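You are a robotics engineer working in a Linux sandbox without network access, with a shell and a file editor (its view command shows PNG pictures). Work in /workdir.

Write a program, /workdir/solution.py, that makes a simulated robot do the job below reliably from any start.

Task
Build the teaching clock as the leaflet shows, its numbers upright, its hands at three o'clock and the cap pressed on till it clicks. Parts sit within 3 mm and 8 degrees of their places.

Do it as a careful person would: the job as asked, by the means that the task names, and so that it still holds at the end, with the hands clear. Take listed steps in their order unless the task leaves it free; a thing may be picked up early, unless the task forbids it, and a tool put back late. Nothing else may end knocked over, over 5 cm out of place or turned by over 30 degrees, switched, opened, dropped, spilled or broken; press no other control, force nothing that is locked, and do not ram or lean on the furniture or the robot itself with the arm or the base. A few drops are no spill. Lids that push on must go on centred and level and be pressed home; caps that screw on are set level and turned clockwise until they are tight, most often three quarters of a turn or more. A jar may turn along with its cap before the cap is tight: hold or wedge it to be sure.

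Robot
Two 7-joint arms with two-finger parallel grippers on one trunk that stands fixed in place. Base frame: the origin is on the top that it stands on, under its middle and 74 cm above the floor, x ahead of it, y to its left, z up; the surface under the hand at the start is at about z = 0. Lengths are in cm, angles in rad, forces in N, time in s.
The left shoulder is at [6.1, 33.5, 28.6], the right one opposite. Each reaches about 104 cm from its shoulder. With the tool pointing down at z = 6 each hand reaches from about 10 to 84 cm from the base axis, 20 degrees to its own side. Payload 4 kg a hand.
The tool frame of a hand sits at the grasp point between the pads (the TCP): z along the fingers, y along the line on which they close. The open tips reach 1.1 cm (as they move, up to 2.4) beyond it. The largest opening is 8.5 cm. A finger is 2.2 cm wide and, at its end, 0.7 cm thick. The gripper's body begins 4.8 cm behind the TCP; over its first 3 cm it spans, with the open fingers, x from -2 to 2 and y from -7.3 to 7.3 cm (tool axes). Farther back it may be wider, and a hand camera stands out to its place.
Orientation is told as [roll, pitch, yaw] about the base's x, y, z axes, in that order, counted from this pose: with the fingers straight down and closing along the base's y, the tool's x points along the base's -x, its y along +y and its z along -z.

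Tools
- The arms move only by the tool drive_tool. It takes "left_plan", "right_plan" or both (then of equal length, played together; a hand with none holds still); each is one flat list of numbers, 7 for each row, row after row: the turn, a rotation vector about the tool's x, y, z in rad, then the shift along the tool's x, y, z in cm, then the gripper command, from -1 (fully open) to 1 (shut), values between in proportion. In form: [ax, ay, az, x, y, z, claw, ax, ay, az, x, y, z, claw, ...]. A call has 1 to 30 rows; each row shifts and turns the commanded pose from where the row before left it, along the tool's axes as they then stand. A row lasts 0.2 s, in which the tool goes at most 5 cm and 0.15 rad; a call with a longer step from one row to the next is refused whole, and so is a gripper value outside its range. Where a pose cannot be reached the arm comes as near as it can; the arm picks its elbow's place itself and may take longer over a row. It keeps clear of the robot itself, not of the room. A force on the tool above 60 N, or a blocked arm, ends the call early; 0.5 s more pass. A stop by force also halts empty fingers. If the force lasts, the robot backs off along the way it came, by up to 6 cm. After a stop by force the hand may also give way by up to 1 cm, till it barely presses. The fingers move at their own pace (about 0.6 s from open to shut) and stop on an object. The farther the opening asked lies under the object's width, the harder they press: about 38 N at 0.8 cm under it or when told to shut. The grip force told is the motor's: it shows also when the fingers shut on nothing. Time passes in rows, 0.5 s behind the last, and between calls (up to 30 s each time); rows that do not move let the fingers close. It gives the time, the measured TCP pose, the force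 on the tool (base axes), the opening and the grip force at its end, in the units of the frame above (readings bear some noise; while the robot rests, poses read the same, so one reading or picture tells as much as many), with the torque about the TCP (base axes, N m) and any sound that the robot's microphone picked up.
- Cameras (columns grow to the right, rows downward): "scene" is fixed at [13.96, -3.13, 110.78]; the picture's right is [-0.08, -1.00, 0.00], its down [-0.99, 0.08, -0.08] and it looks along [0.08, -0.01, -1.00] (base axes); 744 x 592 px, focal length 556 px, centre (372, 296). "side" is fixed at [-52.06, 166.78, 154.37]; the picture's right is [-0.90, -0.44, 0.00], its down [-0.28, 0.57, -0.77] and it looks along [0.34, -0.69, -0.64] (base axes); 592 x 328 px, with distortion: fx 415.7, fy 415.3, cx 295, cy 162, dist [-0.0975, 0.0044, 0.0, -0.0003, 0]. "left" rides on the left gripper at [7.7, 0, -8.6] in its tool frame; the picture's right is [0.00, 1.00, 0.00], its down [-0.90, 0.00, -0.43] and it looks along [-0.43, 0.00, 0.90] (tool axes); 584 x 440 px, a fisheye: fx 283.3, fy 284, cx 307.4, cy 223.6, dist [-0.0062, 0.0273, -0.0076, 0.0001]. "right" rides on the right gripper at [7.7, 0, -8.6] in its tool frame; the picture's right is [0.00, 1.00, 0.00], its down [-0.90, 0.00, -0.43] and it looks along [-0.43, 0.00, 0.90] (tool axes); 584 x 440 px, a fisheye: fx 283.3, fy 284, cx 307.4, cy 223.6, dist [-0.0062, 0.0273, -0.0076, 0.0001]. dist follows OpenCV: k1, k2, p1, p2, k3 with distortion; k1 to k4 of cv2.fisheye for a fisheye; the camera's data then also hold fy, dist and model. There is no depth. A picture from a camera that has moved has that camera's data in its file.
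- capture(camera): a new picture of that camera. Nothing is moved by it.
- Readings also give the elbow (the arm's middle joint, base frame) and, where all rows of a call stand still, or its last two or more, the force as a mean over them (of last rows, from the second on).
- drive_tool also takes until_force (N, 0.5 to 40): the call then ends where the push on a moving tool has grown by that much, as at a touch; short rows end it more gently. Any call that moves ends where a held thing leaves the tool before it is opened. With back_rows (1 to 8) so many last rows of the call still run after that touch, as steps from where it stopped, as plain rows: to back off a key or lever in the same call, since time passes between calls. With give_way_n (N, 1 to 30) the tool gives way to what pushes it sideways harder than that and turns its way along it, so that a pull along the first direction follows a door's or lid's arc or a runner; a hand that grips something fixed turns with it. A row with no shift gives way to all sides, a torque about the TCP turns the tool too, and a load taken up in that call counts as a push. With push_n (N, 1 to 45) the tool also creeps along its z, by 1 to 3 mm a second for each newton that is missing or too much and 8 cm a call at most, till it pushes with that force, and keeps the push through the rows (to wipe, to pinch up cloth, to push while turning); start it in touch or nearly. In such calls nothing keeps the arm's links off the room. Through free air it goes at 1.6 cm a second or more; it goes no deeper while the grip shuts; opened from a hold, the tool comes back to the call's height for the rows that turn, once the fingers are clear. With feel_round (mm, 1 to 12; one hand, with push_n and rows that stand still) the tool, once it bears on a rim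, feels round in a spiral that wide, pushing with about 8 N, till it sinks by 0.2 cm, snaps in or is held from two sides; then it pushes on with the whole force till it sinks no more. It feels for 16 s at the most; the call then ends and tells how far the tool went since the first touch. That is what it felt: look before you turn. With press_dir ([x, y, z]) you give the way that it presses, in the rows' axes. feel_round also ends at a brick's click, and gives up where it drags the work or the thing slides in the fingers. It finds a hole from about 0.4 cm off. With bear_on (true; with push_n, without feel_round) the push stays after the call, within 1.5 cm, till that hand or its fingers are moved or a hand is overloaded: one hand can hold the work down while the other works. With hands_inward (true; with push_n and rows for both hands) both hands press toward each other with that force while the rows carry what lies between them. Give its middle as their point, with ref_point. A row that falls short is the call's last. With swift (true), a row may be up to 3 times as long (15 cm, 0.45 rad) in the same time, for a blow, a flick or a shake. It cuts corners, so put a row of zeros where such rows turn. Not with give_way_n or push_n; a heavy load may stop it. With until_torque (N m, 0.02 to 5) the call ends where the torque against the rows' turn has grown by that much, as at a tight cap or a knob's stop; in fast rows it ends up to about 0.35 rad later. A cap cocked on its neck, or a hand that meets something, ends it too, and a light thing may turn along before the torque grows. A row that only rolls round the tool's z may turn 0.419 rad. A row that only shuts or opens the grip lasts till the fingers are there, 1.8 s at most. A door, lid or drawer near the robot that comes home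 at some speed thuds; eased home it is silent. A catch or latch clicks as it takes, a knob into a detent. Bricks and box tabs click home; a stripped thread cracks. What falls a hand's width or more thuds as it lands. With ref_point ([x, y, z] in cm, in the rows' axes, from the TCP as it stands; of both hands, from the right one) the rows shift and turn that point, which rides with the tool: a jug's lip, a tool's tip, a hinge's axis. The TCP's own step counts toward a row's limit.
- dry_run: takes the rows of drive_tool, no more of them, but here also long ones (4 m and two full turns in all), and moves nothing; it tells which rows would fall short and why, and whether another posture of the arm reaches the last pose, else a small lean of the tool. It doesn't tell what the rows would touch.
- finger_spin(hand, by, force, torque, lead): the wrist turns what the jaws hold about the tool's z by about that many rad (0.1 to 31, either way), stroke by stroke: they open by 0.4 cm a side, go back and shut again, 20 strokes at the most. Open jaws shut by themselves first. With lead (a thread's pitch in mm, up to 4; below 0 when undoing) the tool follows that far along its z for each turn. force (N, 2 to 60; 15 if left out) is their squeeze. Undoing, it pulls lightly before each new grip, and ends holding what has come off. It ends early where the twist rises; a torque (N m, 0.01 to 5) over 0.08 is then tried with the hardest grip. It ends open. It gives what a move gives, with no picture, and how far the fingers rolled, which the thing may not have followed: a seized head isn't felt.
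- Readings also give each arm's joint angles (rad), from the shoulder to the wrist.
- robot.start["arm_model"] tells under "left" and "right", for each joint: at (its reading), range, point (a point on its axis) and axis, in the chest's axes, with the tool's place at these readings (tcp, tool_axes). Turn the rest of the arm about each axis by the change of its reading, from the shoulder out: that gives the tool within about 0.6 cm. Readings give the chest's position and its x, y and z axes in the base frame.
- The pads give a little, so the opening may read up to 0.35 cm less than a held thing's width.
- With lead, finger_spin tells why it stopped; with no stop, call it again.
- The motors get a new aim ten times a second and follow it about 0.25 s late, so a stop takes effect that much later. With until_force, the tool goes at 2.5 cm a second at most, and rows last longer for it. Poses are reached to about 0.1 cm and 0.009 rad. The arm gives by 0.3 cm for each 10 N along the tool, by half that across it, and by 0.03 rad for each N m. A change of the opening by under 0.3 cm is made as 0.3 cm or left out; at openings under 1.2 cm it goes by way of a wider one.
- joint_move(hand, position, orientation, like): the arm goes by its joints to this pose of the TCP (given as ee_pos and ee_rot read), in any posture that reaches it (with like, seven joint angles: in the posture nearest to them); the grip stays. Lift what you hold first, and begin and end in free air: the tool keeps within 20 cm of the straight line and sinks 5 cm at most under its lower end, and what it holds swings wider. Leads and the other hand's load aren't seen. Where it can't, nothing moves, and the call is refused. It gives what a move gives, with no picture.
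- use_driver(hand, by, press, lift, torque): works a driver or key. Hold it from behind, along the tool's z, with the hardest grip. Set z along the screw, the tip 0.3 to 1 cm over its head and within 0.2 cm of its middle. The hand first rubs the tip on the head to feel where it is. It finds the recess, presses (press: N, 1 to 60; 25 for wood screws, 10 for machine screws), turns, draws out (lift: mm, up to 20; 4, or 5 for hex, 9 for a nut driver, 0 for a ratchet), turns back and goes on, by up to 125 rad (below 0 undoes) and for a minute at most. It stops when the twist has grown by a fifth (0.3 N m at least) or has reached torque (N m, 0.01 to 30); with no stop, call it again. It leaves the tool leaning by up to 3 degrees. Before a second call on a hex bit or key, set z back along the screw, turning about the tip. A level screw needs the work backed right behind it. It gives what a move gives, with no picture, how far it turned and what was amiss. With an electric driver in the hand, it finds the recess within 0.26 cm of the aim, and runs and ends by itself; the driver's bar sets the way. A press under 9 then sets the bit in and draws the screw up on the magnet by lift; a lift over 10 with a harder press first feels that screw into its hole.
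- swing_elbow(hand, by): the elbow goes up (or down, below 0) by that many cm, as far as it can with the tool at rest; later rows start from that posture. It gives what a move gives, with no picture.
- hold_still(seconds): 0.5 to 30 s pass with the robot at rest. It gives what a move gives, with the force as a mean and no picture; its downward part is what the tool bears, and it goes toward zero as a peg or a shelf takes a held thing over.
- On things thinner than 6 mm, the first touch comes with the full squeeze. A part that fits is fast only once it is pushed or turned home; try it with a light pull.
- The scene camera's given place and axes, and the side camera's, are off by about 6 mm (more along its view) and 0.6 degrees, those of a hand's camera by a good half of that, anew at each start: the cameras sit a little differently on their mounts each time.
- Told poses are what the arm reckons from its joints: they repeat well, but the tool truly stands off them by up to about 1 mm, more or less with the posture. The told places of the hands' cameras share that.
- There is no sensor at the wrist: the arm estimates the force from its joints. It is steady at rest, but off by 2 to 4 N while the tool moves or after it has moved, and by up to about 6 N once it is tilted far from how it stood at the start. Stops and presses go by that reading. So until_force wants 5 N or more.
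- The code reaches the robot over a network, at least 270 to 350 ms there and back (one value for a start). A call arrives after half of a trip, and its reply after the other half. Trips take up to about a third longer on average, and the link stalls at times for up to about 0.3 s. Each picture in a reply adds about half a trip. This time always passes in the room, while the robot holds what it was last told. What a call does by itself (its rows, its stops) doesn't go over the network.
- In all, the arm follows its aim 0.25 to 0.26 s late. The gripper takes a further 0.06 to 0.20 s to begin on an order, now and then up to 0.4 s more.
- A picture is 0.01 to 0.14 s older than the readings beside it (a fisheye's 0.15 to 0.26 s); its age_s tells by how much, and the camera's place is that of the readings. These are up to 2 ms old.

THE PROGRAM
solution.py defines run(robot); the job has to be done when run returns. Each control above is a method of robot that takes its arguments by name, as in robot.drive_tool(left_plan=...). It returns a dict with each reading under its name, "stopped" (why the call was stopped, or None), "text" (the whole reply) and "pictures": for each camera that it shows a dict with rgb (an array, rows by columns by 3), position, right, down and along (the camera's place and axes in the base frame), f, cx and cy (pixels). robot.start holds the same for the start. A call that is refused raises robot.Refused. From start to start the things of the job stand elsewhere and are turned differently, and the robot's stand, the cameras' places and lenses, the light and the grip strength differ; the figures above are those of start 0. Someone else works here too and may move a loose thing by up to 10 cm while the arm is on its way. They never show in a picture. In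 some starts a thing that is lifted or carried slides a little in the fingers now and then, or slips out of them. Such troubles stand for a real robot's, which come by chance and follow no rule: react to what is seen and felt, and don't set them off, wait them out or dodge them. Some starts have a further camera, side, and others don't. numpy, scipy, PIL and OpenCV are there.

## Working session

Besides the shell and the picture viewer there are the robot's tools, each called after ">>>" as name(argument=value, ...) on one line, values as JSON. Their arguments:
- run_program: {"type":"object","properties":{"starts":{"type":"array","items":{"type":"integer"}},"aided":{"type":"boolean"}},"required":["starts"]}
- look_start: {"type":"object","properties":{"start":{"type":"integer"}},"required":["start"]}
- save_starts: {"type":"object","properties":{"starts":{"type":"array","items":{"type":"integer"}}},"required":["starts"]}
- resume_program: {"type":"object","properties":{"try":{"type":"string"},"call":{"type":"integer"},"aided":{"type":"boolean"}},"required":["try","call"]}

Start 0 reads:
time_s: 0.0
left_ee_pos: [44.36, 12.11, 25.09]
left_ee_rot: [0.0, 0.0, 0.002]
left_wrist_force: [0.0, 0.0, 0.0]
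left_torque: [0.0, 0.0, 0.0]
left_finger_gap: 8.51
left_gripper_force: 0.0
left_joint angles: [0.122, 0.41, -0.538, 1.592, 0.22, 1.201, 2.436]
left_elbow: [22.4, 31.6, 67.32]
right_ee_pos: [42.16, -18.35, 33.09]
right_ee_rot: [0.002, -0.002, 0.0]
right_wrist_force: [0.0, 0.0, 0.0]
right_torque: [0.0, 0.0, 0.0]
right_finger_gap: 8.51
right_gripper_force: 0.0
right_joint angles: [-0.251, 0.288, -0.841, 1.545, 0.216, 1.405, 2.536]
right_elbow: [16.88, -36.61, 69.1]
chest position: [-0.0, 0.01, 28.58]
chest axes: [[1.0, 0.0004, 0.0], [-0.0004, 1.0, 0.0], [0.0, 0.0, 1.0]]
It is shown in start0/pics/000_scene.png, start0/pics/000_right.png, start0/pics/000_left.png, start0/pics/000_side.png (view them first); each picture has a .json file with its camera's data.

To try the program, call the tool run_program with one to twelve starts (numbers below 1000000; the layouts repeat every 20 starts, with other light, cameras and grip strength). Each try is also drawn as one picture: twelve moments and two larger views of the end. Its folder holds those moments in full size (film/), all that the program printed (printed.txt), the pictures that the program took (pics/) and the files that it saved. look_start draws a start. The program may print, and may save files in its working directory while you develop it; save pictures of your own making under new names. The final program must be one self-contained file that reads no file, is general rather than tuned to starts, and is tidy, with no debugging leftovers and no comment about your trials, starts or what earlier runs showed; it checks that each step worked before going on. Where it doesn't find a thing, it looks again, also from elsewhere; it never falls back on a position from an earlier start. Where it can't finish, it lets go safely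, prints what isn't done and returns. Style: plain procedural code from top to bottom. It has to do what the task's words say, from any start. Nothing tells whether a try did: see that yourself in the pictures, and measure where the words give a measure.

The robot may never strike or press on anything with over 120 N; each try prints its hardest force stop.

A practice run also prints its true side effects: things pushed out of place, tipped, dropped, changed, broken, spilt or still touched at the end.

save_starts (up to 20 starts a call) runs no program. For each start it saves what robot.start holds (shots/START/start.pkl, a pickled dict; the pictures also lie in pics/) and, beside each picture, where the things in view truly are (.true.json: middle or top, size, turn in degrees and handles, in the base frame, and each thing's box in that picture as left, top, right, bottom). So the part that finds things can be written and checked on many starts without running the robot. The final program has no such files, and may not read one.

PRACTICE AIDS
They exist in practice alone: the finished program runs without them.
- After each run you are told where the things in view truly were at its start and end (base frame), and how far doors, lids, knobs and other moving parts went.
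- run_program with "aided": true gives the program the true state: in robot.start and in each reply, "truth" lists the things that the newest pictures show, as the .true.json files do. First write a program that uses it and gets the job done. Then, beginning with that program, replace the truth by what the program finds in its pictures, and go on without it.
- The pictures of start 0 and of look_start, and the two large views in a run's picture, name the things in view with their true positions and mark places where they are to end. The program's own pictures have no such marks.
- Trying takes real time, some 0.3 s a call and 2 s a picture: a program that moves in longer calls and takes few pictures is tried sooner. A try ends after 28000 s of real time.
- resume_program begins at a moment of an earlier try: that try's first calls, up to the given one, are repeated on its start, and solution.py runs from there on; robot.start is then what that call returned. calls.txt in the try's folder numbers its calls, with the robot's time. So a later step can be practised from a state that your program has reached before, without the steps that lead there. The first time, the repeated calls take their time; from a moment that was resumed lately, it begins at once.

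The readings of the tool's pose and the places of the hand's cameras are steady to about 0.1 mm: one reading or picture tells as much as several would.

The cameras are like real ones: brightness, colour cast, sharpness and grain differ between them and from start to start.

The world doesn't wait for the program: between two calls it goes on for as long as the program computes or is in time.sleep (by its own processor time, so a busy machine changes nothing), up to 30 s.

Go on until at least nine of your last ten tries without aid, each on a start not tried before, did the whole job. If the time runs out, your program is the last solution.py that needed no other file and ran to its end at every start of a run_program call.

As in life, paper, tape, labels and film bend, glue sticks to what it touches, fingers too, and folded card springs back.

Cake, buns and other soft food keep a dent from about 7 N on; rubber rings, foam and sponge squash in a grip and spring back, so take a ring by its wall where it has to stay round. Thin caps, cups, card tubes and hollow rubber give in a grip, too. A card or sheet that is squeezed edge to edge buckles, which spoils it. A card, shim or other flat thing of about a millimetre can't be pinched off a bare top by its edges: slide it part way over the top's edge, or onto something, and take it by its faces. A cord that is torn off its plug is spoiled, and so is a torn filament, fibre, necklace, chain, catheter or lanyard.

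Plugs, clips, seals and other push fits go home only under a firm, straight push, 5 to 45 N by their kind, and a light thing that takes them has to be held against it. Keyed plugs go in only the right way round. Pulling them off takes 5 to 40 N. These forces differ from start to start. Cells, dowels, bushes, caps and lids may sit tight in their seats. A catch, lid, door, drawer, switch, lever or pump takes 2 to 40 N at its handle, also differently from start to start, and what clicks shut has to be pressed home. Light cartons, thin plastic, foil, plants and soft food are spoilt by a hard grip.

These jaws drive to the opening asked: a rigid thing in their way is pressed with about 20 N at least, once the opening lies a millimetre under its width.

```bash
cd /workdir; ls -laR . | head -60; for f in start0/pics/*.json; do echo $f; cat $f; echo; done; nproc; free -g; python3 -c "import cv2, scipy, numpy; print(cv2.__version__, scipy.__version__, numpy.__version__)"
```

```text
.:
total 16
drwxr-xr-x  4 agent agent 4096 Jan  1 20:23 .
drwxr-xr-x 22 root  root  4096 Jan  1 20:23 ..
drwxr-xr-x  2 agent agent 4096 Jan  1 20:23 pics
drwxr-xr-x  3 agent agent 4096 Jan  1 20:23 start0

./pics:
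total 8
drwxr-xr-x 2 agent agent 4096 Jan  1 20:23 .
drwxr-xr-x 4 agent agent 4096 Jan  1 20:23 ..

./start0:
total 12
drwxr-xr-x 3 agent agent 4096 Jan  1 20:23 .
drwxr-xr-x 4 agent agent 4096 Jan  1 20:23 ..
drwxr-xr-x 2 agent agent 4096 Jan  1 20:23 pics

./start0/pics:
total 1580
drwxr-xr-x 2 agent agent   4096 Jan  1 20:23 .
drwxr-xr-x 3 agent agent   4096 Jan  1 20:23 ..
-rw-r--r-- 1 agent agent    267 Jan  1  1970 000_left.json
-rw-r--r-- 1 agent agent 379039 Jan  1  1970 000_left.png
-rw-r--r-- 1 agent agent    270 Jan  1  1970 000_right.json
-rw-r--r-- 1 agent agent 347308 Jan  1  1970 000_right.png
-rw-r--r-- 1 agent agent    196 Jan  1  1970 000_scene.json
-rw-r--r-- 1 agent agent 561332 Jan  1  1970 000_scene.png
-rw-r--r-- 1 agent agent    270 Jan  1  1970 000_side.json
-rw-r--r-- 1 agent agent 295270 Jan  1  1970 000_side.png
start0/pics/000_left.json
{"position": [36.73, 12.02, 33.57], "right": [-0.0012, 1.0, 0.0003], "down": [0.9027, 0.001, 0.4302], "along": [0.4302, 0.0008, -0.9027], "f": 283.3, "cx": 307.4, "cy": 223.6, "fy": 284.0, "dist": [-0.0062, 0.0273, -0.0076, 0.0001], "model": "fisheye", "age_s": 0.19}
start0/pics/000_right.json
{"position": [34.56, -18.47, 41.66], "right": [-0.0008, 1.0, 0.0012], "down": [0.9021, 0.0002, 0.4317], "along": [0.4317, 0.0015, -0.9021], "f": 283.3, "cx": 307.4, "cy": 223.6, "fy": 284.0, "dist": [-0.0062, 0.0273, -0.0076, 0.0001], "model": "fisheye", "age_s": 0.215}
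start0/pics/000_scene.json
{"position": [13.96, -3.13, 110.78], "right": [-0.0843, -0.9964, 0.0], "down": [-0.9932, 0.084, -0.0805], "along": [0.0802, -0.0068, -0.9968], "f": 555.5, "cx": 372.0, "cy": 296.0, "age_s": 0.124}
start0/pics/000_side.json
{"position": [-52.06, 166.78, 154.37], "right": [-0.898, -0.44, 0.0], "down": [-0.2818, 0.575, -0.7681], "along": [0.338, -0.6897, -0.6404], "f": 415.7, "cx": 295.0, "cy": 162.0, "fy": 415.3, "dist": [-0.0975, 0.0044, 0.0, -0.0003, 0], "model": "radial", "age_s": 0.071}
2
               total        used        free      shared  buff/cache   available
Mem:               3           0           3           0           0           3
Swap:              0           0           0
4.12.0 1.16.1 2.3.5
```

View /workdir/start0/pics/000_scene.png

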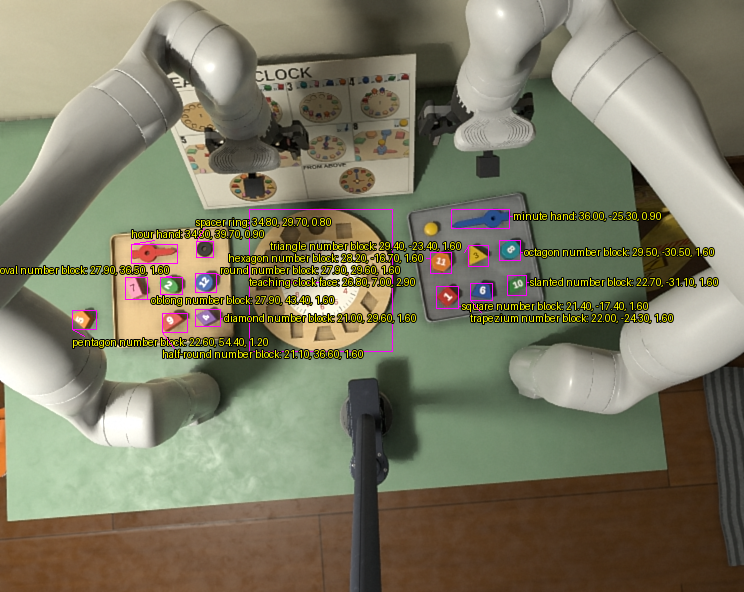

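View /workdir/start0/pics/000_right.png

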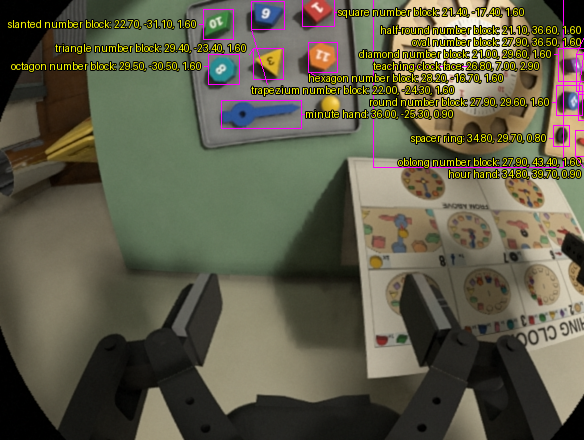

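View /workdir/start0/pics/000_left.png

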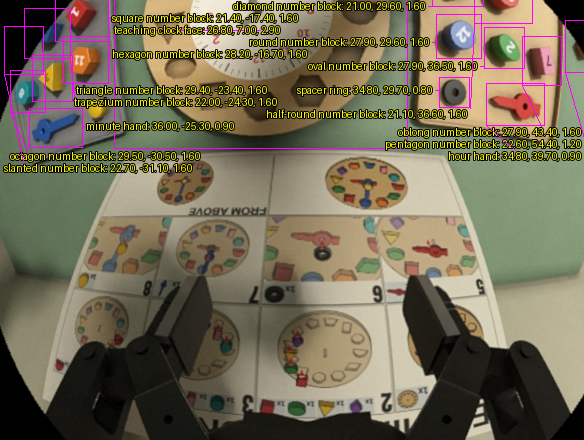

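View /workdir/start0/pics/000_side.png

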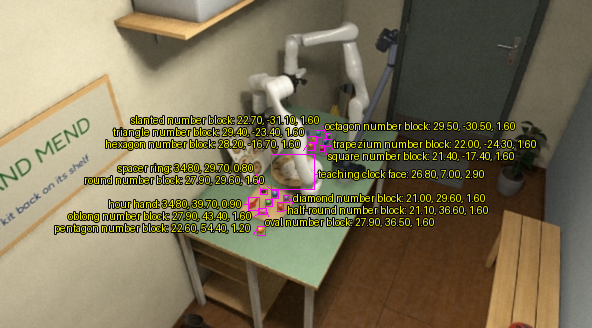

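>>> save_starts(starts=[0,1,2,3,4,5,6,7,8,9,10,11,12,13,14,15,16,17,18,19])

```text
shots/0: start.pkl, pics/000_scene.true.json, pics/000_right.true.json, pics/000_left.true.json, pics/000_side.true.json
shots/1: start.pkl, pics/000_scene.true.json, pics/000_right.true.json, pics/000_left.true.json, pics/000_side.true.json
shots/2: start.pkl, pics/000_scene.true.json, pics/000_right.true.json, pics/000_left.true.json, pics/000_side.true.json
shots/3: start.pkl, pics/000_scene.true.json, pics/000_right.true.json, pics/000_left.true.json, pics/000_side.true.json
shots/4: start.pkl, pics/000_scene.true.json, pics/000_right.true.json, pics/000_left.true.json, pics/000_side.true.json
shots/5: start.pkl, pics/000_scene.true.json, pics/000_right.true.json, pics/000_left.true.json, pics/000_side.true.json
shots/6: start.pkl, pics/000_scene.true.json, pics/000_right.true.json, pics/000_left.true.json, pics/000_side.true.json
shots/7: start.pkl, pics/000_scene.true.json, pics/000_right.true.json, pics/000_left.true.json, pics/000_side.true.json
shots/8: start.pkl, pics/000_scene.true.json, pics/000_right.true.json, pics/000_left.true.json, pics/000_side.true.json
shots/9: start.pkl, pics/000_scene.true.json, pics/000_right.true.json, pics/000_left.true.json, pics/000_side.true.json
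shots/10: start.pkl, pics/000_scene.true.json, pics/000_right.true.json, pics/000_left.true.json, pics/000_side.true.json
shots/11: start.pkl, pics/000_scene.true.json, pics/000_right.true.json, pics/000_left.true.json, pics/000_side.true.json
shots/12: start.pkl, pics/000_scene.true.json, pics/000_right.true.json, pics/000_left.true.json, pics/000_side.true.json
shots/13: start.pkl, pics/000_scene.true.json, pics/000_right.true.json, pics/000_left.true.json, pics/000_side.true.json
shots/14: start.pkl, pics/000_scene.true.json, pics/000_right.true.json, pics/000_left.true.json, pics/000_side.true.json
shots/15: start.pkl, pics/000_scene.true.json, pics/000_right.true.json, pics/000_left.true.json, pics/000_side.true.json
shots/16: start.pkl, pics/000_scene.true.json, pics/000_right.true.json, pics/000_left.true.json, pics/000_side.true.json
shots/17: start.pkl, pics/000_scene.true.json, pics/000_right.true.json, pics/000_left.true.json, pics/000_side.true.json
shots/18: start.pkl, pics/000_scene.true.json, pics/000_right.true.json, pics/000_left.true.json, pics/000_side.true.json
shots/19: start.pkl, pics/000_scene.true.json, pics/000_right.true.json, pics/000_left.true.json, pics/000_side.true.json
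```

```bash
cd /workdir; ls; ls shots/0 shots/0/pics; cat shots/0/pics/*scene.true.json
```

```text
pics
shots
start0
shots/0:
pics
start.pkl

shots/0/pics:
000_left.json
000_left.png
000_left.true.json
000_right.json
000_right.png
000_right.true.json
000_scene.json
000_scene.png
000_scene.true.json
000_side.json
000_side.png
000_side.true.json
{"time_s": 0.0, "things": [{"name": "teaching clock face", "centre": [26.8, 7.0, 2.9], "size": [28.0, 28.0, 5.8], "yaw": -90.0, "tilt": 0, "foot_top_z": [0.0, 5.8], "box": [249, 209, 392, 351]}, {"name": "oblong number block", "centre": [27.9, 43.4, 1.6], "size": [2.2, 3.7, 2.4], "yaw": -70.0, "tilt": 0, "foot_top_z": [0.4, 2.8], "box": [125, 277, 147, 299]}, {"name": "oval number block", "centre": [27.9, 36.5, 1.6], "size": [4.0, 2.6, 2.4], "yaw": -125.0, "tilt": 0, "foot_top_z": [0.4, 2.8], "box": [160, 277, 182, 294]}, {"name": "round number block", "centre": [27.9, 29.6, 1.6], "size": [3.5, 3.5, 2.4], "yaw": -40.0, "tilt": 0, "foot_top_z": [0.4, 2.8], "box": [195, 273, 216, 292]}, {"name": "pentagon number block", "centre": [22.6, 54.4, 1.2], "size": [3.7, 3.5, 2.4], "yaw": -32.0, "tilt": 0, "foot_top_z": [0.0, 2.4], "box": [72, 310, 96, 329]}, {"name": "half-round number block", "centre": [21.1, 36.6, 1.6], "size": [4.2, 2.7, 2.4], "yaw": -60.0, "tilt": 0, "foot_top_z": [0.4, 2.8], "box": [162, 313, 187, 332]}, {"name": "diamond number block", "centre": [21.0, 29.6, 1.6], "size": [3.4, 4.3, 2.4], "yaw": -15.0, "tilt": 0, "foot_top_z": [0.4, 2.8], "box": [195, 309, 220, 326]}, {"name": "hexagon number block", "centre": [28.2, -16.7, 1.6], "size": [4.0, 3.4, 2.4], "yaw": -110.0, "tilt": 0, "foot_top_z": [0.4, 2.8], "box": [430, 252, 451, 273]}, {"name": "triangle number block", "centre": [29.4, -23.4, 1.6], "size": [4.0, 3.4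, 2.4], "yaw": -70.0, "tilt": 0, "foot_top_z": [0.4, 2.8], "box": [468, 245, 488, 266]}, {"name": "octagon number block", "centre": [29.5, -30.5, 1.6], "size": [3.5, 3.5, 2.4], "yaw": -145.0, "tilt": 0, "foot_top_z": [0.4, 2.8], "box": [499, 240, 520, 260]}, {"name": "square number block", "centre": [21.4, -17.4, 1.6], "size": [2.9, 2.9, 2.4], "yaw": -50.0, "tilt": 0, "foot_top_z": [0.4, 2.8], "box": [436, 286, 458, 308]}, {"name": "trapezium number block", "centre": [22.0, -24.3, 1.6], "size": [4.0, 2.6, 2.4], "yaw": -105.0, "tilt": 0, "foot_top_z": [0.4, 2.8], "box": [470, 283, 492, 300]}, {"name": "slanted number block", "centre": [22.7, -31.1, 1.6], "size": [4.2, 2.4, 2.4], "yaw": -75.0, "tilt": 0, "foot_top_z": [0.4, 2.8], "box": [507, 275, 526, 295]}, {"name": "hour hand", "centre": [34.8, 39.7, 0.9], "size": [3.6, 8.9, 1.0], "yaw": -180.0, "tilt": 0, "foot_top_z": [0.4, 1.4], "box": [131, 244, 177, 263]}, {"name": "spacer ring", "centre": [34.8, 29.7, 0.8], "size": [3.2, 3.0, 0.8], "yaw": -90.0, "tilt": 0, "foot_top_z": [0.4, 1.2], "box": [196, 241, 213, 257]}, {"name": "minute hand", "centre": [36.0, -25.3, 0.9], "size": [3.6, 11.5, 1.0], "yaw": 5.0, "tilt": 0, "foot_top_z": [0.4, 1.4], "box": [451, 209, 509, 228]}]}
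```

```bash
cd /workdir; cat > /tmp/a.py <<'E'
import pickle, json, numpy as np, cv2
s=pickle.load(open('shots/0/start.pkl','rb'))
for k,v in s.items():
    if k=='pictures':
        for c,p in v.items(): print(c,{a:(b if a!='rgb' else b.shape) for a,b in p.items()})
    else: print(k,v)
ims=[cv2.imread(f'shots/{i}/pics/000_scene.png') for i in range(20)]
print([i.shape for i in ims])
for b in range(5):
    L=[cv2.resize(i,(744,592)) for i in ims[4*b:4*b+4]]
    cv2.imwrite(f'/tmp/m{b}.png',np.vstack([np.hstack(L[:2]),np.hstack(L[2:])]))
E
python3 /tmp/a.py
```

```text
stopped None
text time_s: 0.0
left_ee_pos: [44.36, 12.11, 25.09]
left_ee_rot: [0.0, 0.0, 0.002]
left_wrist_force: [0.0, 0.0, 0.0]
left_torque: [0.0, 0.0, 0.0]
left_finger_gap: 8.51
left_gripper_force: 0.0
left_joint angles: [0.122, 0.41, -0.538, 1.592, 0.22, 1.201, 2.436]
left_elbow: [22.4, 31.6, 67.32]
right_ee_pos: [42.16, -18.35, 33.09]
right_ee_rot: [0.002, -0.002, 0.0]
right_wrist_force: [0.0, 0.0, 0.0]
right_torque: [0.0, 0.0, 0.0]
right_finger_gap: 8.51
right_gripper_force: 0.0
right_joint angles: [-0.251, 0.288, -0.841, 1.545, 0.216, 1.405, 2.536]
right_elbow: [16.88, -36.61, 69.1]
chest position: [-0.0, 0.01, 28.58]
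chest axes: [[1.0, 0.0004, 0.0], [-0.0004, 1.0, 0.0], [0.0, 0.0, 1.0]]
time_s 0.0
left_ee_pos [44.36, 12.11, 25.09]
left_ee_rot [0.0, 0.0, 0.002]
left_wrist_force [0.0, 0.0, 0.0]
left_torque [0.0, 0.0, 0.0]
left_finger_gap 8.51
left_gripper_force 0.0
left_joint angles [0.122, 0.41, -0.538, 1.592, 0.22, 1.201, 2.436]
left_elbow [22.4, 31.6, 67.32]
right_ee_pos [42.16, -18.35, 33.09]
right_ee_rot [0.002, -0.002, 0.0]
right_wrist_force [0.0, 0.0, 0.0]
right_torque [0.0, 0.0, 0.0]
right_finger_gap 8.51
right_gripper_force 0.0
right_joint angles [-0.251, 0.288, -0.841, 1.545, 0.216, 1.405, 2.536]
right_elbow [16.88, -36.61, 69.1]
chest position [-0.0, 0.01, 28.58]
chest axes [[1.0, 0.0004, 0.0], [-0.0004, 1.0, 0.0], [0.0, 0.0, 1.0]]
scene {'position': array([ 13.96,  -3.13, 110.78]), 'right': array([-0.0843, -0.9964,  0.    ]), 'down': array([-0.9932,  0.084 , -0.0805]), 'along': array([ 0.0802, -0.0068, -0.9968]), 'f': 555.5, 'cx': 372.0, 'cy': 296.0, 'age_s': 0.124, 'rgb': (592, 744, 3)}
right {'position': array([ 34.56, -18.47,  41.66]), 'right': array([-8.0e-04,  1.0e+00,  1.2e-03]), 'down': array([9.021e-01, 2.000e-04, 4.317e-01]), 'along': array([ 0.4317,  0.0015, -0.9021]), 'f': 283.3, 'cx': 307.4, 'cy': 223.6, 'fy': 284.0, 'dist': array([-0.0062,  0.0273, -0.0076,  0.0001]), 'model': 'fisheye', 'age_s': 0.215, 'rgb': (440, 584, 3)}
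left {'position': array([36.73, 12.02, 33.57]), 'right': array([-1.2e-03,  1.0e+00,  3.0e-04]), 'down': array([0.9027, 0.001 , 0.4302]), 'along': array([ 4.302e-01,  8.000e-04, -9.027e-01]), 'f': 283.3, 'cx': 307.4, 'cy': 223.6, 'fy': 284.0, 'dist': array([-0.0062,  0.0273, -0.0076,  0.0001]), 'model': 'fisheye', 'age_s': 0.19, 'rgb': (440, 584, 3)}
side {'position': array([-52.06, 166.78, 154.37]), 'right': array([-0.898, -0.44 ,  0.   ]), 'down': array([-0.2818,  0.575 , -0.7681]), 'along': array([ 0.338 , -0.6897, -0.6404]), 'f': 415.7, 'cx': 295.0, 'cy': 162.0, 'fy': 415.3, 'dist': array([-0.0975,  0.0044,  0.    , -0.0003,  0.    ]), 'model': 'radial', 'age_s': 0.071, 'rgb': (328, 592, 3)}
arm_model {'left': {'at': [0.12287, 0.40998, -0.53739, 1.59244, 0.22044, 1.20061, 2.43683], 'range': [[-3.05433, 3.05433], [-2.19911, 2.19911], [-3.05433, 3.05433], [0.03491, 2.53073], [-3.05433, 3.05433], [-2.04204, 2.04204], [-3.05433, 3.05433]], 'point': [[6.0, 33.0, -12.83], [6.07, 33.53, 0.0], [14.47, 33.14, 19.3], [22.43, 31.6, 38.72], [36.87, 18.52, 31.3], [44.38, 12.11, 27.47], [44.36, 12.1, 10.72]], 'axis': [[0.0, 0.0, -1.0], [0.1226, 0.9925, 0.0], [0.3956, -0.0489, 0.9171], [0.5713, 0.795, -0.2041], [0.7104, -0.6035, -0.3622], [0.6473, 0.7622, -0.0003], [-0.0006, 0.0001, -1.0]], 'slides': [False, False, False, False, False, False, False], 'tcp': [44.35, 12.1, -3.48], 'tool_axes': [[-1.0, -0.0006, 0.0006], [-0.0006, 1.0, 0.0001], [-0.0006, 0.0001, -1.0]]}, 'right': {'at': [-0.25063, 0.28763, -0.84055, 1.54409, 0.21572, 1.40499, 2.53684], 'range': [[-3.05433, 3.05433], [-2.19911, 2.19911], [-3.05433, 3.05433], [0.03491, 2.53073], [-3.05433, 3.05433], [-2.04204, 2.04204], [-3.05433, 3.05433]], 'point': [[6.0, -33.0, -12.83], [5.87, -33.52, 0.0], [11.49, -35.62, 20.18], [16.93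, -36.57, 40.49], [33.51, -24.36, 37.21], [42.1, -18.4, 35.48], [42.11, -18.37, 18.74]], 'axis': [[0.0, 0.0, 1.0], [0.2481, 0.9687, 0.0], [-0.2748, 0.0704, -0.9589], [-0.5266, 0.8234, 0.2113], [-0.8115, -0.561, 0.1635], [-0.5686, 0.8226, 0.0002], [-0.0012, -0.001, 1.0]], 'slides': [False, False, False, False, False, False, False], 'tcp': [42.13, -18.35, 4.53], 'tool_axes': [[-1.0, 0.0, -0.0012], [0.0, 1.0, 0.001], [0.0012, 0.001, -1.0]]}}
[(592, 744, 3), (592, 744, 3), (592, 744, 3), (592, 744, 3), (592, 744, 3), (592, 744, 3), (592, 744, 3), (592, 744, 3), (592, 744, 3), (592, 744, 3), (592, 744, 3), (592, 744, 3), (592, 744, 3), (592, 744, 3), (592, 744, 3), (592, 744, 3), (592, 744, 3), (592, 744, 3), (592, 744, 3), (592, 744, 3)]
```

View /tmp/m0.png

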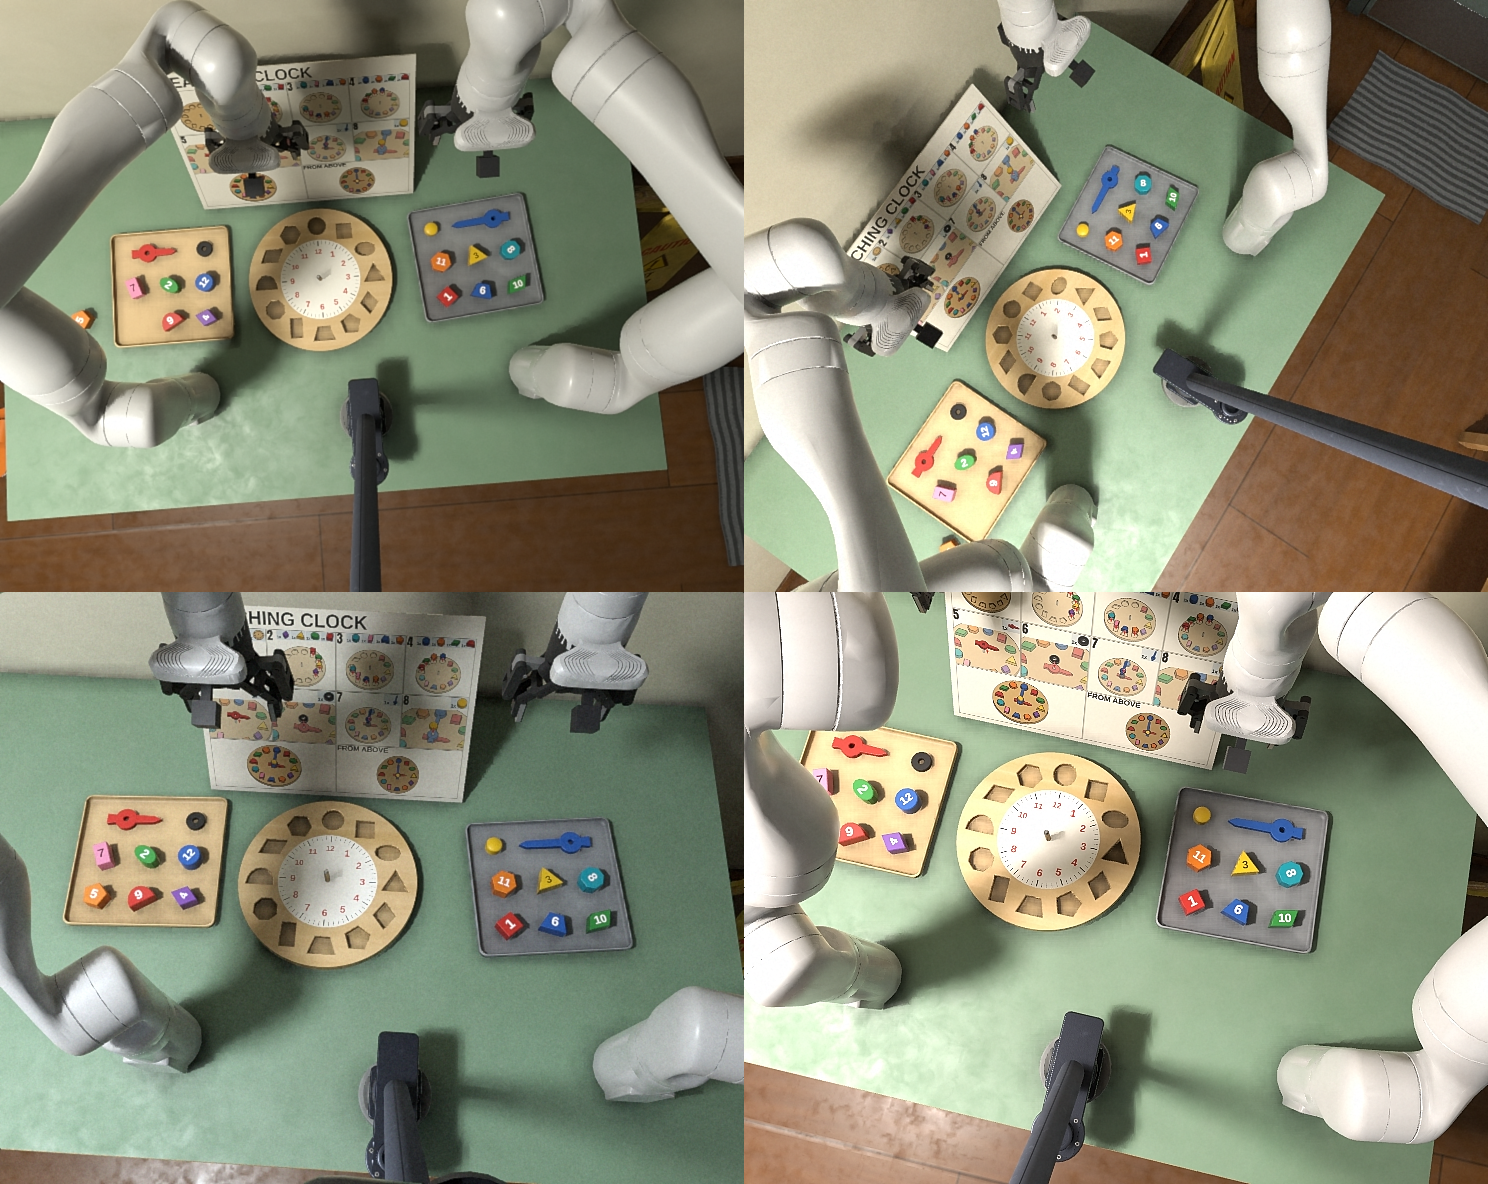

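View /tmp/m1.png

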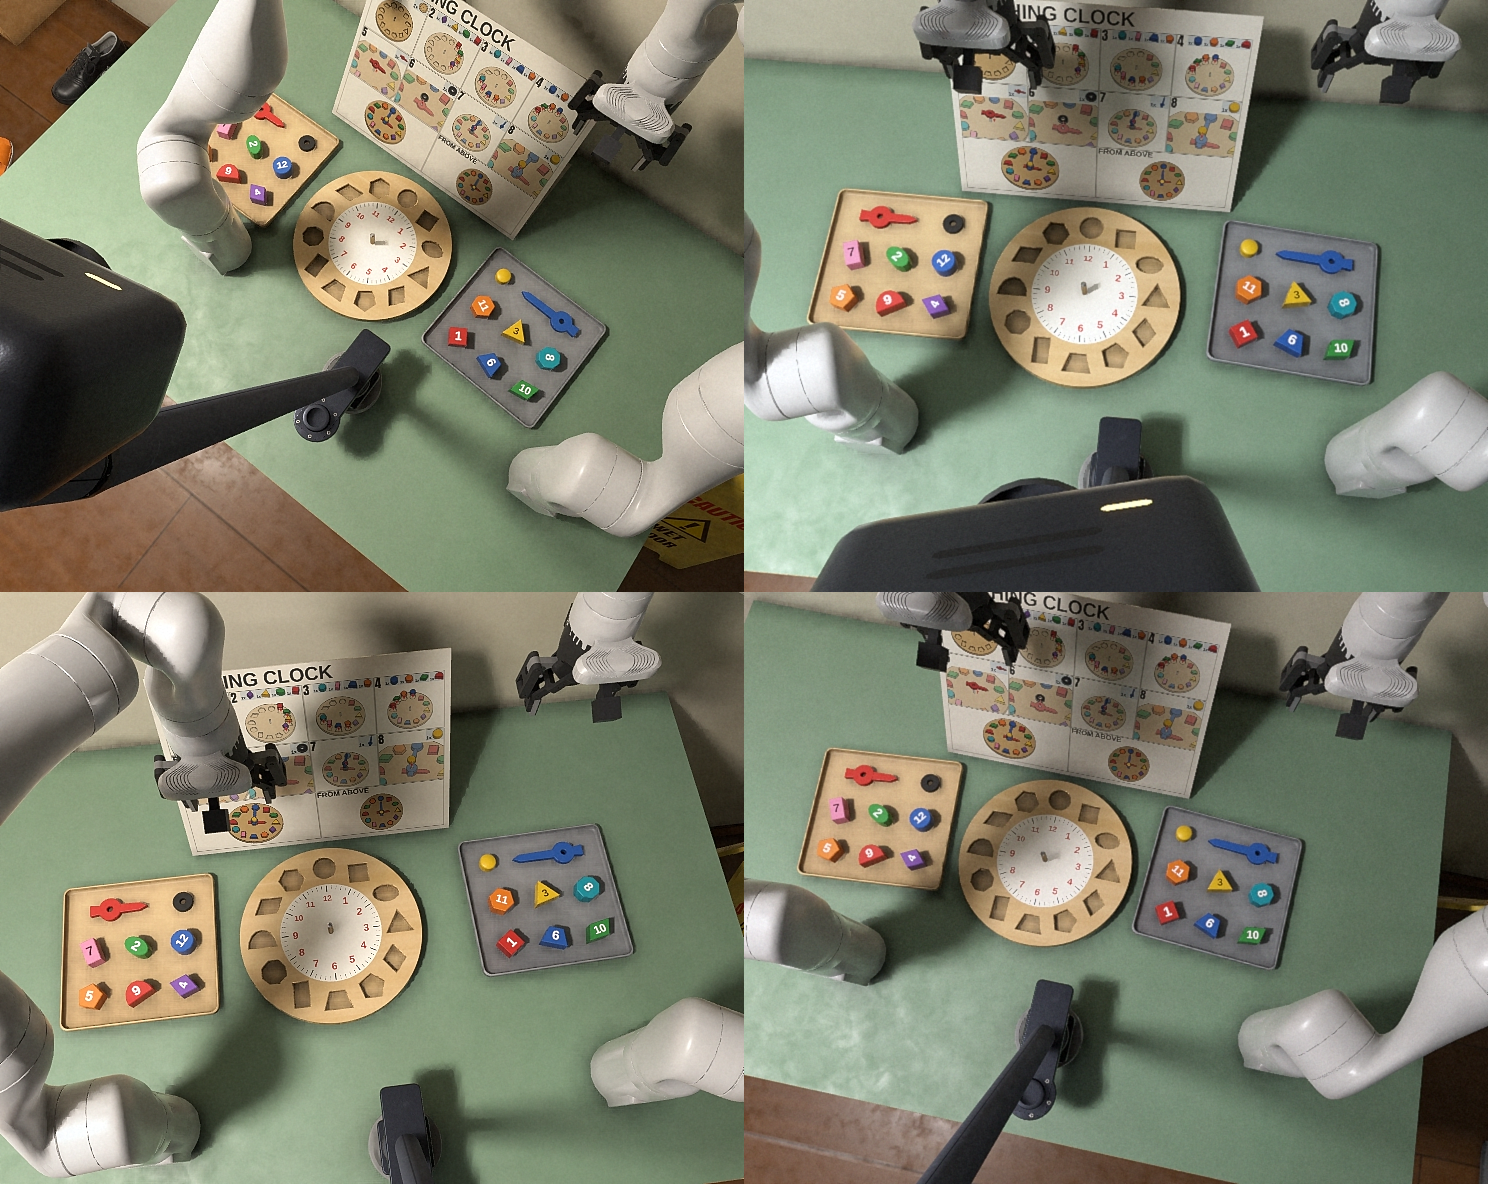

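View /tmp/m2.png

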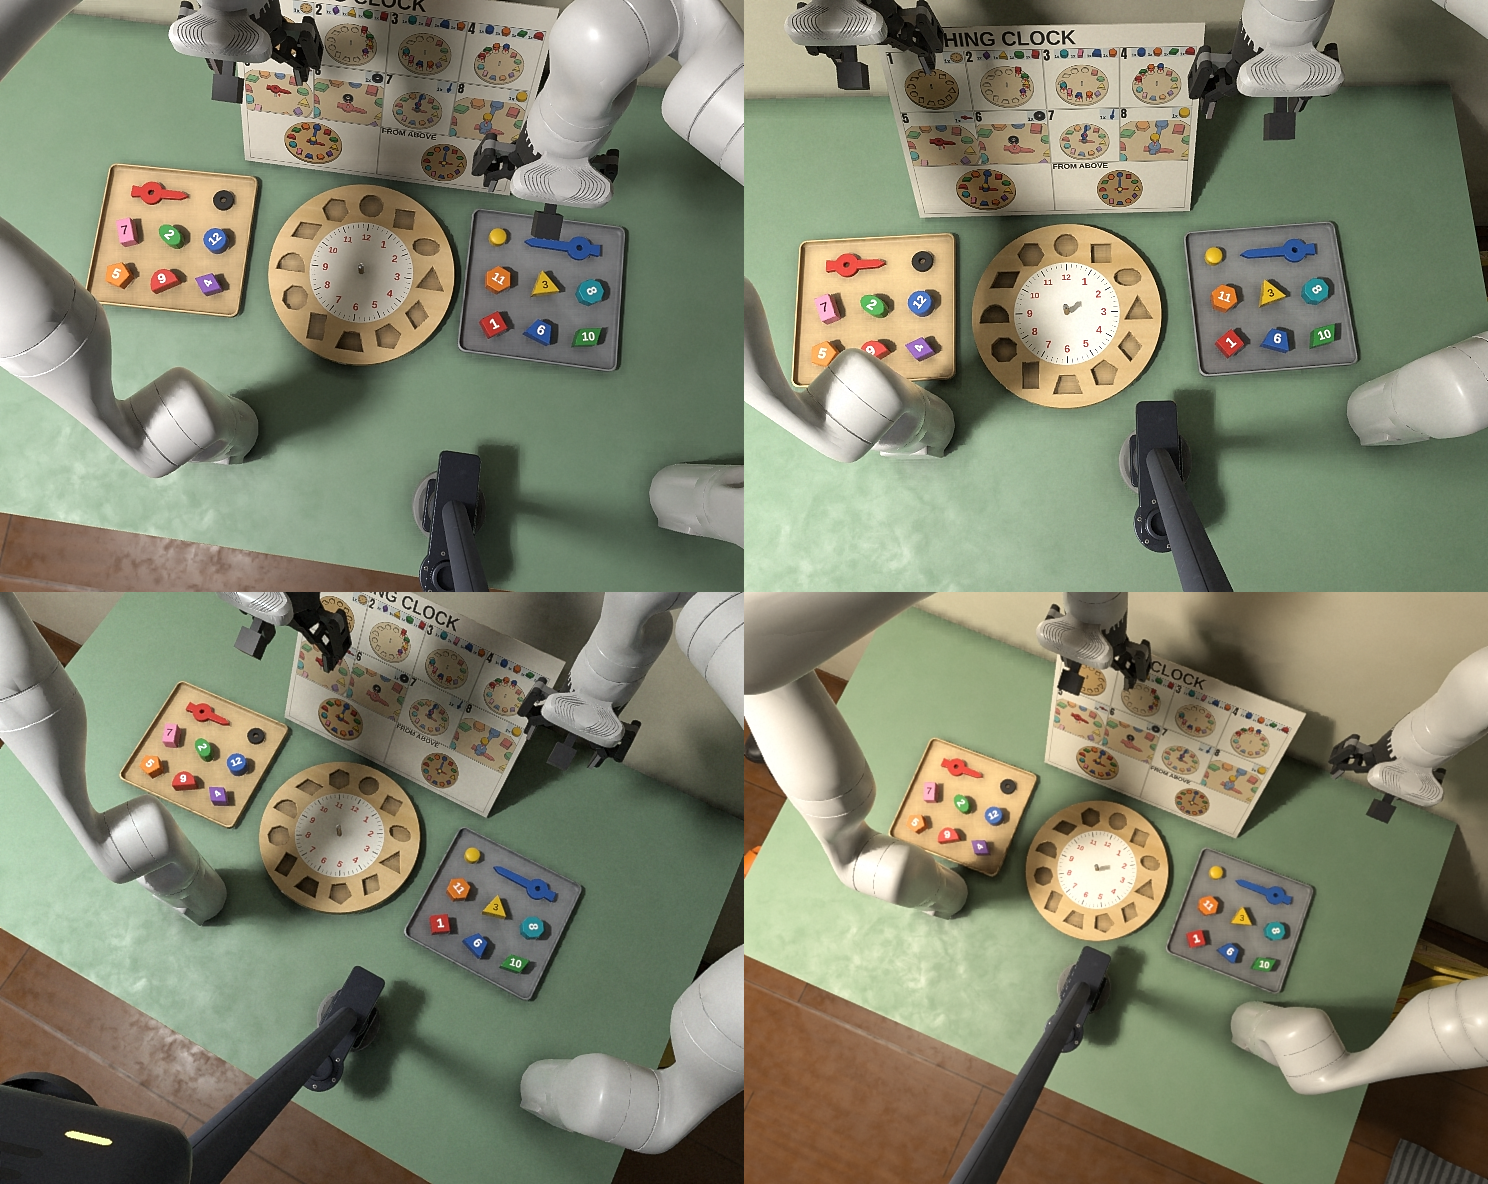

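```bash
cd /workdir; cat > /tmp/a.py <<'E'
import pickle, json, numpy as np, cv2
T={}
for i in range(20):
    d={}
    for c in ['scene','left','right','side']:
        try:
            for t in json.load(open(f'shots/{i}/pics/000_{c}.true.json'))['things']: d[t['name']]=t
        except Exception as e: pass
    T[i]=d
names=sorted({n for d in T.values() for n in d})
for n in names:
    print(n, {tuple(d[n]['size']) for d in T.values() if n in d})
    print('   ',' '.join('(%.0f,%.0f,%.0f%s)'%(d[n]['centre'][0],d[n]['centre'][1],d[n]['yaw'],'' if d[n]['foot_top_z'][0]==0.4 else '|%.1f'%d[n]['foot_top_z'][0]) if n in d else '-' for d in T.values()))
for i in range(20):
    s=pickle.load(open(f'shots/{i}/start.pkl','rb'))
    p=s['pictures']
    print(i,s['left_ee_pos'],s['right_ee_pos'],s['chest position'],p['scene']['position'],p['scene']['f'],p['left']['f'],p['left']['rgb'].shape,p['left'].get('model'),list(p))
E
python3 /tmp/a.py
```

```text
diamond number block {(3.4, 4.3, 2.4)}
    (21,30,-15) (21,30,-15) (28,34,-13) (26,35,-15) (17,34,-16) (23,28,-15) (26,30,-15) (22,28,-10) (27,39,-13) (17,33,-13) (23,40,-11) (17,30,-13) (21,28,-15) (22,29,-18) (21,28,-16) (27,23,-17) (31,30,-15) (27,35,-14) (22,28,-11) (21,30,-15)
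half-round number block {(4.2, 2.7, 2.4)}
    (21,37,-60) (21,37,-60) (28,41,-58) (26,42,-60) (17,41,-61) (23,35,-60) (26,37,-60) (22,35,-55) (26,46,-58) (17,40,-58) (22,46,-56) (17,37,-58) (21,35,-60) (22,36,-63) (21,35,-61) (15,26,-153|0.0) (31,37,-60) (27,42,-59) (22,35,-56) (21,37,-60)
hexagon number block {(4.0, 3.4, 2.4)}
    (28,-17,-110) (28,-16,-109) (33,-16,-109) (34,-11,-113) (24,-10,-118) (30,-17,-120) (34,-20,-113) (29,-14,-119) (34,-4,-115) (23,-11,-112) (28,-6,-115) (24,-16,-113) (29,-18,-117) (28,-14,-112) (28,-17,-115) (33,-21,-113) (38,-19,-110) (34,-13,-119) (29,-20,-118) (28,-15,-112)
hour hand {(3.6, 8.9, 1.0)}
    (35,40,-180) (35,40,-180) (41,44,-178) (40,45,-180) (31,44,179) (37,38,180) (40,40,-180) (35,39,-175) (40,50,-178) (30,44,-178) (36,50,-176) (30,40,-178) (35,38,180) (36,38,177) (35,38,179) (41,33,178) (45,40,-180) (41,45,-179) (36,39,-176) (35,40,-180)
minute hand {(3.6, 11.5, 1.0)}
    (36,-25,5) (36,-24,6) (41,-24,6) (41,-20,2) (30,-20,-3) (36,-27,-5) (41,-29,2) (36,-24,-4) (40,-13,0) (31,-20,3) (35,-15,0) (31,-25,2) (36,-27,-2) (35,-23,3) (36,-26,0) (41,-30,2) (46,-28,5) (41,-23,-4) (35,-29,-3) (35,-24,3)
oblong number block {(2.2, 3.7, 2.4)}
    (28,43,-70) (28,43,-70) (34,48,-68) (33,48,-70) (24,48,-71) (30,42,-70) (33,43,-70) (28,42,-65) (33,53,-68) (23,47,-68) (29,54,-66) (23,44,-68) (28,42,-70) (29,42,-73) (28,42,-71) (34,37,-72) (38,43,-70) (34,49,-69) (28,42,-66) (28,43,-70)
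octagon number block {(3.5, 3.5, 2.4)}
    (30,-30,-145) (29,-30,-144) (34,-29,-144) (34,-25,-148) (23,-24,-153) (28,-31,-155) (34,-34,-148) (28,-28,-154) (34,-17,-150) (24,-25,-147) (28,-19,-150) (24,-30,-148) (29,-32,-152) (29,-28,-147) (29,-31,-150) (34,-35,-148) (40,-33,-145) (33,-27,-154) (28,-34,-153) (28,-29,-147)
oval number block {(4.0, 2.6, 2.4)}
    (28,36,-125) (28,36,-125) (34,41,-123) (33,42,-125) (24,41,-126) (30,35,-125) (33,36,-125) (29,35,-120) (33,46,-123) (24,40,-123) (29,47,-121) (24,37,-123) (28,35,-125) (29,36,-128) (28,35,-126) (34,30,-127) (38,36,-125) (34,42,-124) (29,36,-121) (28,36,-125)
pentagon number block {(3.7, 3.5, 2.4)}
    (23,54,-32|0.0) (21,52,-15|0.0) (27,48,-103) (26,48,-105) (17,48,-106) (23,42,-105) (26,43,-105) (22,42,-100) (26,53,-103) (17,47,-103) (22,53,-101) (17,44,-103) (22,42,-105) (23,43,-108) (21,42,-106) (27,37,-107) (31,43,-105) (27,49,-104) (22,42,-101) (21,43,-105)
round number block {(3.5, 3.5, 2.4)}
    (28,30,-40) (28,30,-40) (34,34,-38) (33,35,-40) (24,34,-41) (30,28,-40) (33,30,-40) (29,28,-35) (34,40,-38) (24,34,-38) (30,40,-36) (24,30,-38) (28,28,-40) (29,29,-43) (28,28,-41) (34,23,-42) (38,30,-40) (34,35,-39) (29,29,-36) (28,30,-40)
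slanted number block {(4.2, 2.4, 2.4)}
    (23,-31,-75) (22,-31,-74) (28,-30,-74) (28,-25,-78) (16,-24,-83) (22,-30,-85) (27,-34,-78) (21,-28,-84) (27,-17,-80) (17,-26,-77) (21,-19,-80) (17,-30,-78) (22,-31,-82) (22,-28,-77) (22,-31,-80) (27,-35,-78) (33,-34,-75) (26,-26,-84) (21,-33,-83) (22,-29,-77)
spacer ring {(3.2, 3.0, 0.8)}
    (35,30,-90) (35,30,-90) (41,35,-88) (40,35,-90) (31,34,-91) (37,28,-90) (40,30,-90) (36,29,-85) (40,40,-88) (31,34,-88) (36,40,-86) (31,30,-88) (35,28,-90) (36,28,-93) (35,28,-91) (41,23,-92) (45,30,-90) (41,36,-89) (36,29,-86) (35,30,-90)
square number block {(2.9, 2.9, 2.4)}
    (21,-17,-50) (21,-17,-49) (26,-16,-49) (27,-11,-53) (17,-10,-58) (23,-16,-60) (27,-20,-53) (22,-14,-59) (27,-4,-55) (16,-12,-52) (21,-6,-55) (17,-16,-53) (22,-18,-57) (21,-15,-52) (22,-17,-55) (26,-21,-53) (32,-20,-50) (27,-13,-59) (22,-20,-58) (21,-15,-52)
teaching clock face {(28.0, 28.0, 5.8)}
    (27,7,-90|0.0) (27,7,-90|0.0) (32,12,-90|0.0) (32,12,-90|0.0) (22,12,-90|0.0) (27,7,-90|0.0) (32,7,-90|0.0) (27,7,-90|0.0) (32,17,-90|0.0) (22,12,-90|0.0) (27,17,-90|0.0) (22,7,-90|0.0) (27,7,-90|0.0) (27,7,-90|0.0) (27,7,-90|0.0) (32,2,-90|0.0) (37,7,-90|0.0) (32,12,-90|0.0) (27,7,-90|0.0) (27,7,-90|0.0)
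trapezium number block {(4.0, 2.6, 2.4)}
    (22,-24,-105) (22,-24,-104) (27,-23,-104) (27,-18,-108) (16,-17,-113) (22,-23,-115) (27,-27,-108) (22,-21,-114) (27,-10,-110) (17,-19,-107) (21,-12,-110) (17,-23,-108) (22,-24,-112) (22,-22,-107) (22,-24,-110) (27,-28,-108) (32,-27,-105) (27,-20,-114) (22,-26,-113) (21,-22,-107)
triangle number block {(4.0, 3.4, 2.4)}
    (29,-23,-70) (29,-23,-69) (34,-22,-69) (35,-18,-73) (24,-17,-78) (30,-24,-80) (34,-27,-73) (29,-21,-79) (34,-10,-75) (24,-18,-72) (28,-12,-75) (25,-23,-73) (30,-25,-77) (29,-21,-72) (29,-24,-75) (34,-28,-73) (40,-26,-70) (34,-20,-79) (29,-27,-78) (29,-22,-72)
0 [44.36, 12.11, 25.09] [42.16, -18.35, 33.09] [-0.0, 0.01, 28.58] [ 13.96  -3.13 110.78] 555.5 283.3 (440, 584, 3) fisheye ['scene', 'right', 'left', 'side']
1 [42.99, 16.26, 31.66] [47.76, -26.02, 29.21] [0.0, 0.01, 28.57] [ 11.75   9.27 110.95] 545.5 283.3 (440, 584, 3) fisheye ['scene', 'right', 'left', 'side']
2 [40.43, 21.9, 33.41] [42.84, -16.73, 32.61] [0.0, 0.0, 28.58] [ -8.53   2.23 102.21] 688.6 283.3 (440, 584, 3) fisheye ['scene', 'right', 'left', 'side']
3 [51.42, 34.96, 27.21] [44.74, -10.61, 24.26] [-0.0, -0.0, 28.58] [  6.53  -4.29 103.54] 693.9 283.3 (440, 584, 3) fisheye ['scene', 'right', 'left', 'side']
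4 [50.01, 35.26, 24.99] [44.65, -11.32, 28.26] [-0.0, 0.0, 28.57] [ -7.98 -11.1  101.17] 596.1 283.3 (440, 584, 3) fisheye ['scene', 'right', 'left', 'side']
5 [42.32, 18.1, 31.16] [47.62, -26.15, 27.51] [0.01, 0.0, 28.58] [ -9.46  -0.8  101.77] 728.4 283.3 (440, 584, 3) fisheye ['scene', 'right', 'left', 'side']
6 [42.74, 16.97, 27.93] [50.97, -27.12, 28.67] [0.0, 0.0, 28.58] [  0.62   4.2  105.25] 700.7 283.3 (440, 584, 3) fisheye ['scene', 'right', 'left', 'side']
7 [42.84, 16.56, 33.09] [46.56, -28.01, 28.85] [0.01, -0.0, 28.58] [ -0.22  -9.33 102.86] 640.5 283.3 (440, 584, 3) fisheye ['scene', 'right', 'left', 'side']
8 [45.39, 29.92, 33.52] [37.54, -2.42, 29.36] [-0.01, -0.02, 28.58] [  5.77  10.01 104.39] 712.3 283.3 (440, 584, 3) fisheye ['scene', 'right', 'left', 'side']
9 [44.68, 30.98, 31.67] [36.18, -10.2, 35.09] [-0.0, 0.02, 28.58] [ -4.47   6.16 105.04] 719.4 283.3 (440, 584, 3) fisheye ['scene', 'right', 'left', 'side']
10 [37.08, 27.2, 33.53] [45.08, -9.01, 27.07] [-0.01, -0.01, 28.57] [ -3.25  -5.71 100.87] 601.6 283.3 (440, 584, 3) fisheye ['scene', 'right', 'left', 'side']
11 [43.56, 14.74, 35.14] [46.44, -28.22, 27.9] [-0.02, 0.01, 28.57] [  5.82  -3.6  107.49] 544.2 283.3 (440, 584, 3) fisheye ['scene', 'right', 'left', 'side']
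12 [44.95, 9.66, 29.89] [47.09, -27.16, 30.67] [0.0, -0.01, 28.58] [ -2.33  -5.6  103.66] 668.8 283.3 (440, 584, 3) fisheye ['scene', 'right', 'left', 'side']
13 [48.93, 23.59, 25.42] [48.88, -23.74, 28.99] [-0.01, 0.01, 28.57] [ -6.68  -7.91 101.05] 617.1 283.3 (440, 584, 3) fisheye ['scene', 'right', 'left', 'side']
14 [43.64, 14.48, 31.52] [48.51, -24.46, 31.07] [-0.01, 0.0, 28.59] [ -4.96   2.57 103.25] 686.8 283.3 (440, 584, 3) fisheye ['scene', 'right', 'left', 'side']
15 [54.05, 5.72, 34.53] [46.69, -27.89, 26.5] [0.0, -0.01, 28.58] [  4.16 -21.57 101.3 ] 745.9 283.3 (440, 584, 3) fisheye ['scene', 'right', 'left', 'side']
16 [44.42, 11.81, 26.09] [50.4, -20.44, 26.62] [0.01, 0.0, 28.57] [  9.4  -11.26 140.94] 813.3 283.3 (440, 584, 3) fisheye ['scene', 'right', 'left', 'side']
17 [42.6, 17.29, 35.06] [43.87, -13.74, 33.83] [-0.01, -0.01, 28.59] [  1.53  -0.94 106.1 ] 705.8 283.3 (440, 584, 3) fisheye ['scene', 'right', 'left', 'side']
18 [43.59, 14.73, 34.41] [46.18, -28.73, 32.1] [0.01, -0.01, 28.58] [  5.96  13.97 106.92] 572.2 283.3 (440, 584, 3) fisheye ['scene', 'right', 'left', 'side']
19 [42.56, 17.37, 30.97] [50.44, -20.27, 29.38] [-0.0, -0.0, 28.57] [  1.05   7.95 105.57] 665.1 283.3 (440, 584, 3) fisheye ['scene', 'right', 'left', 'side']
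```

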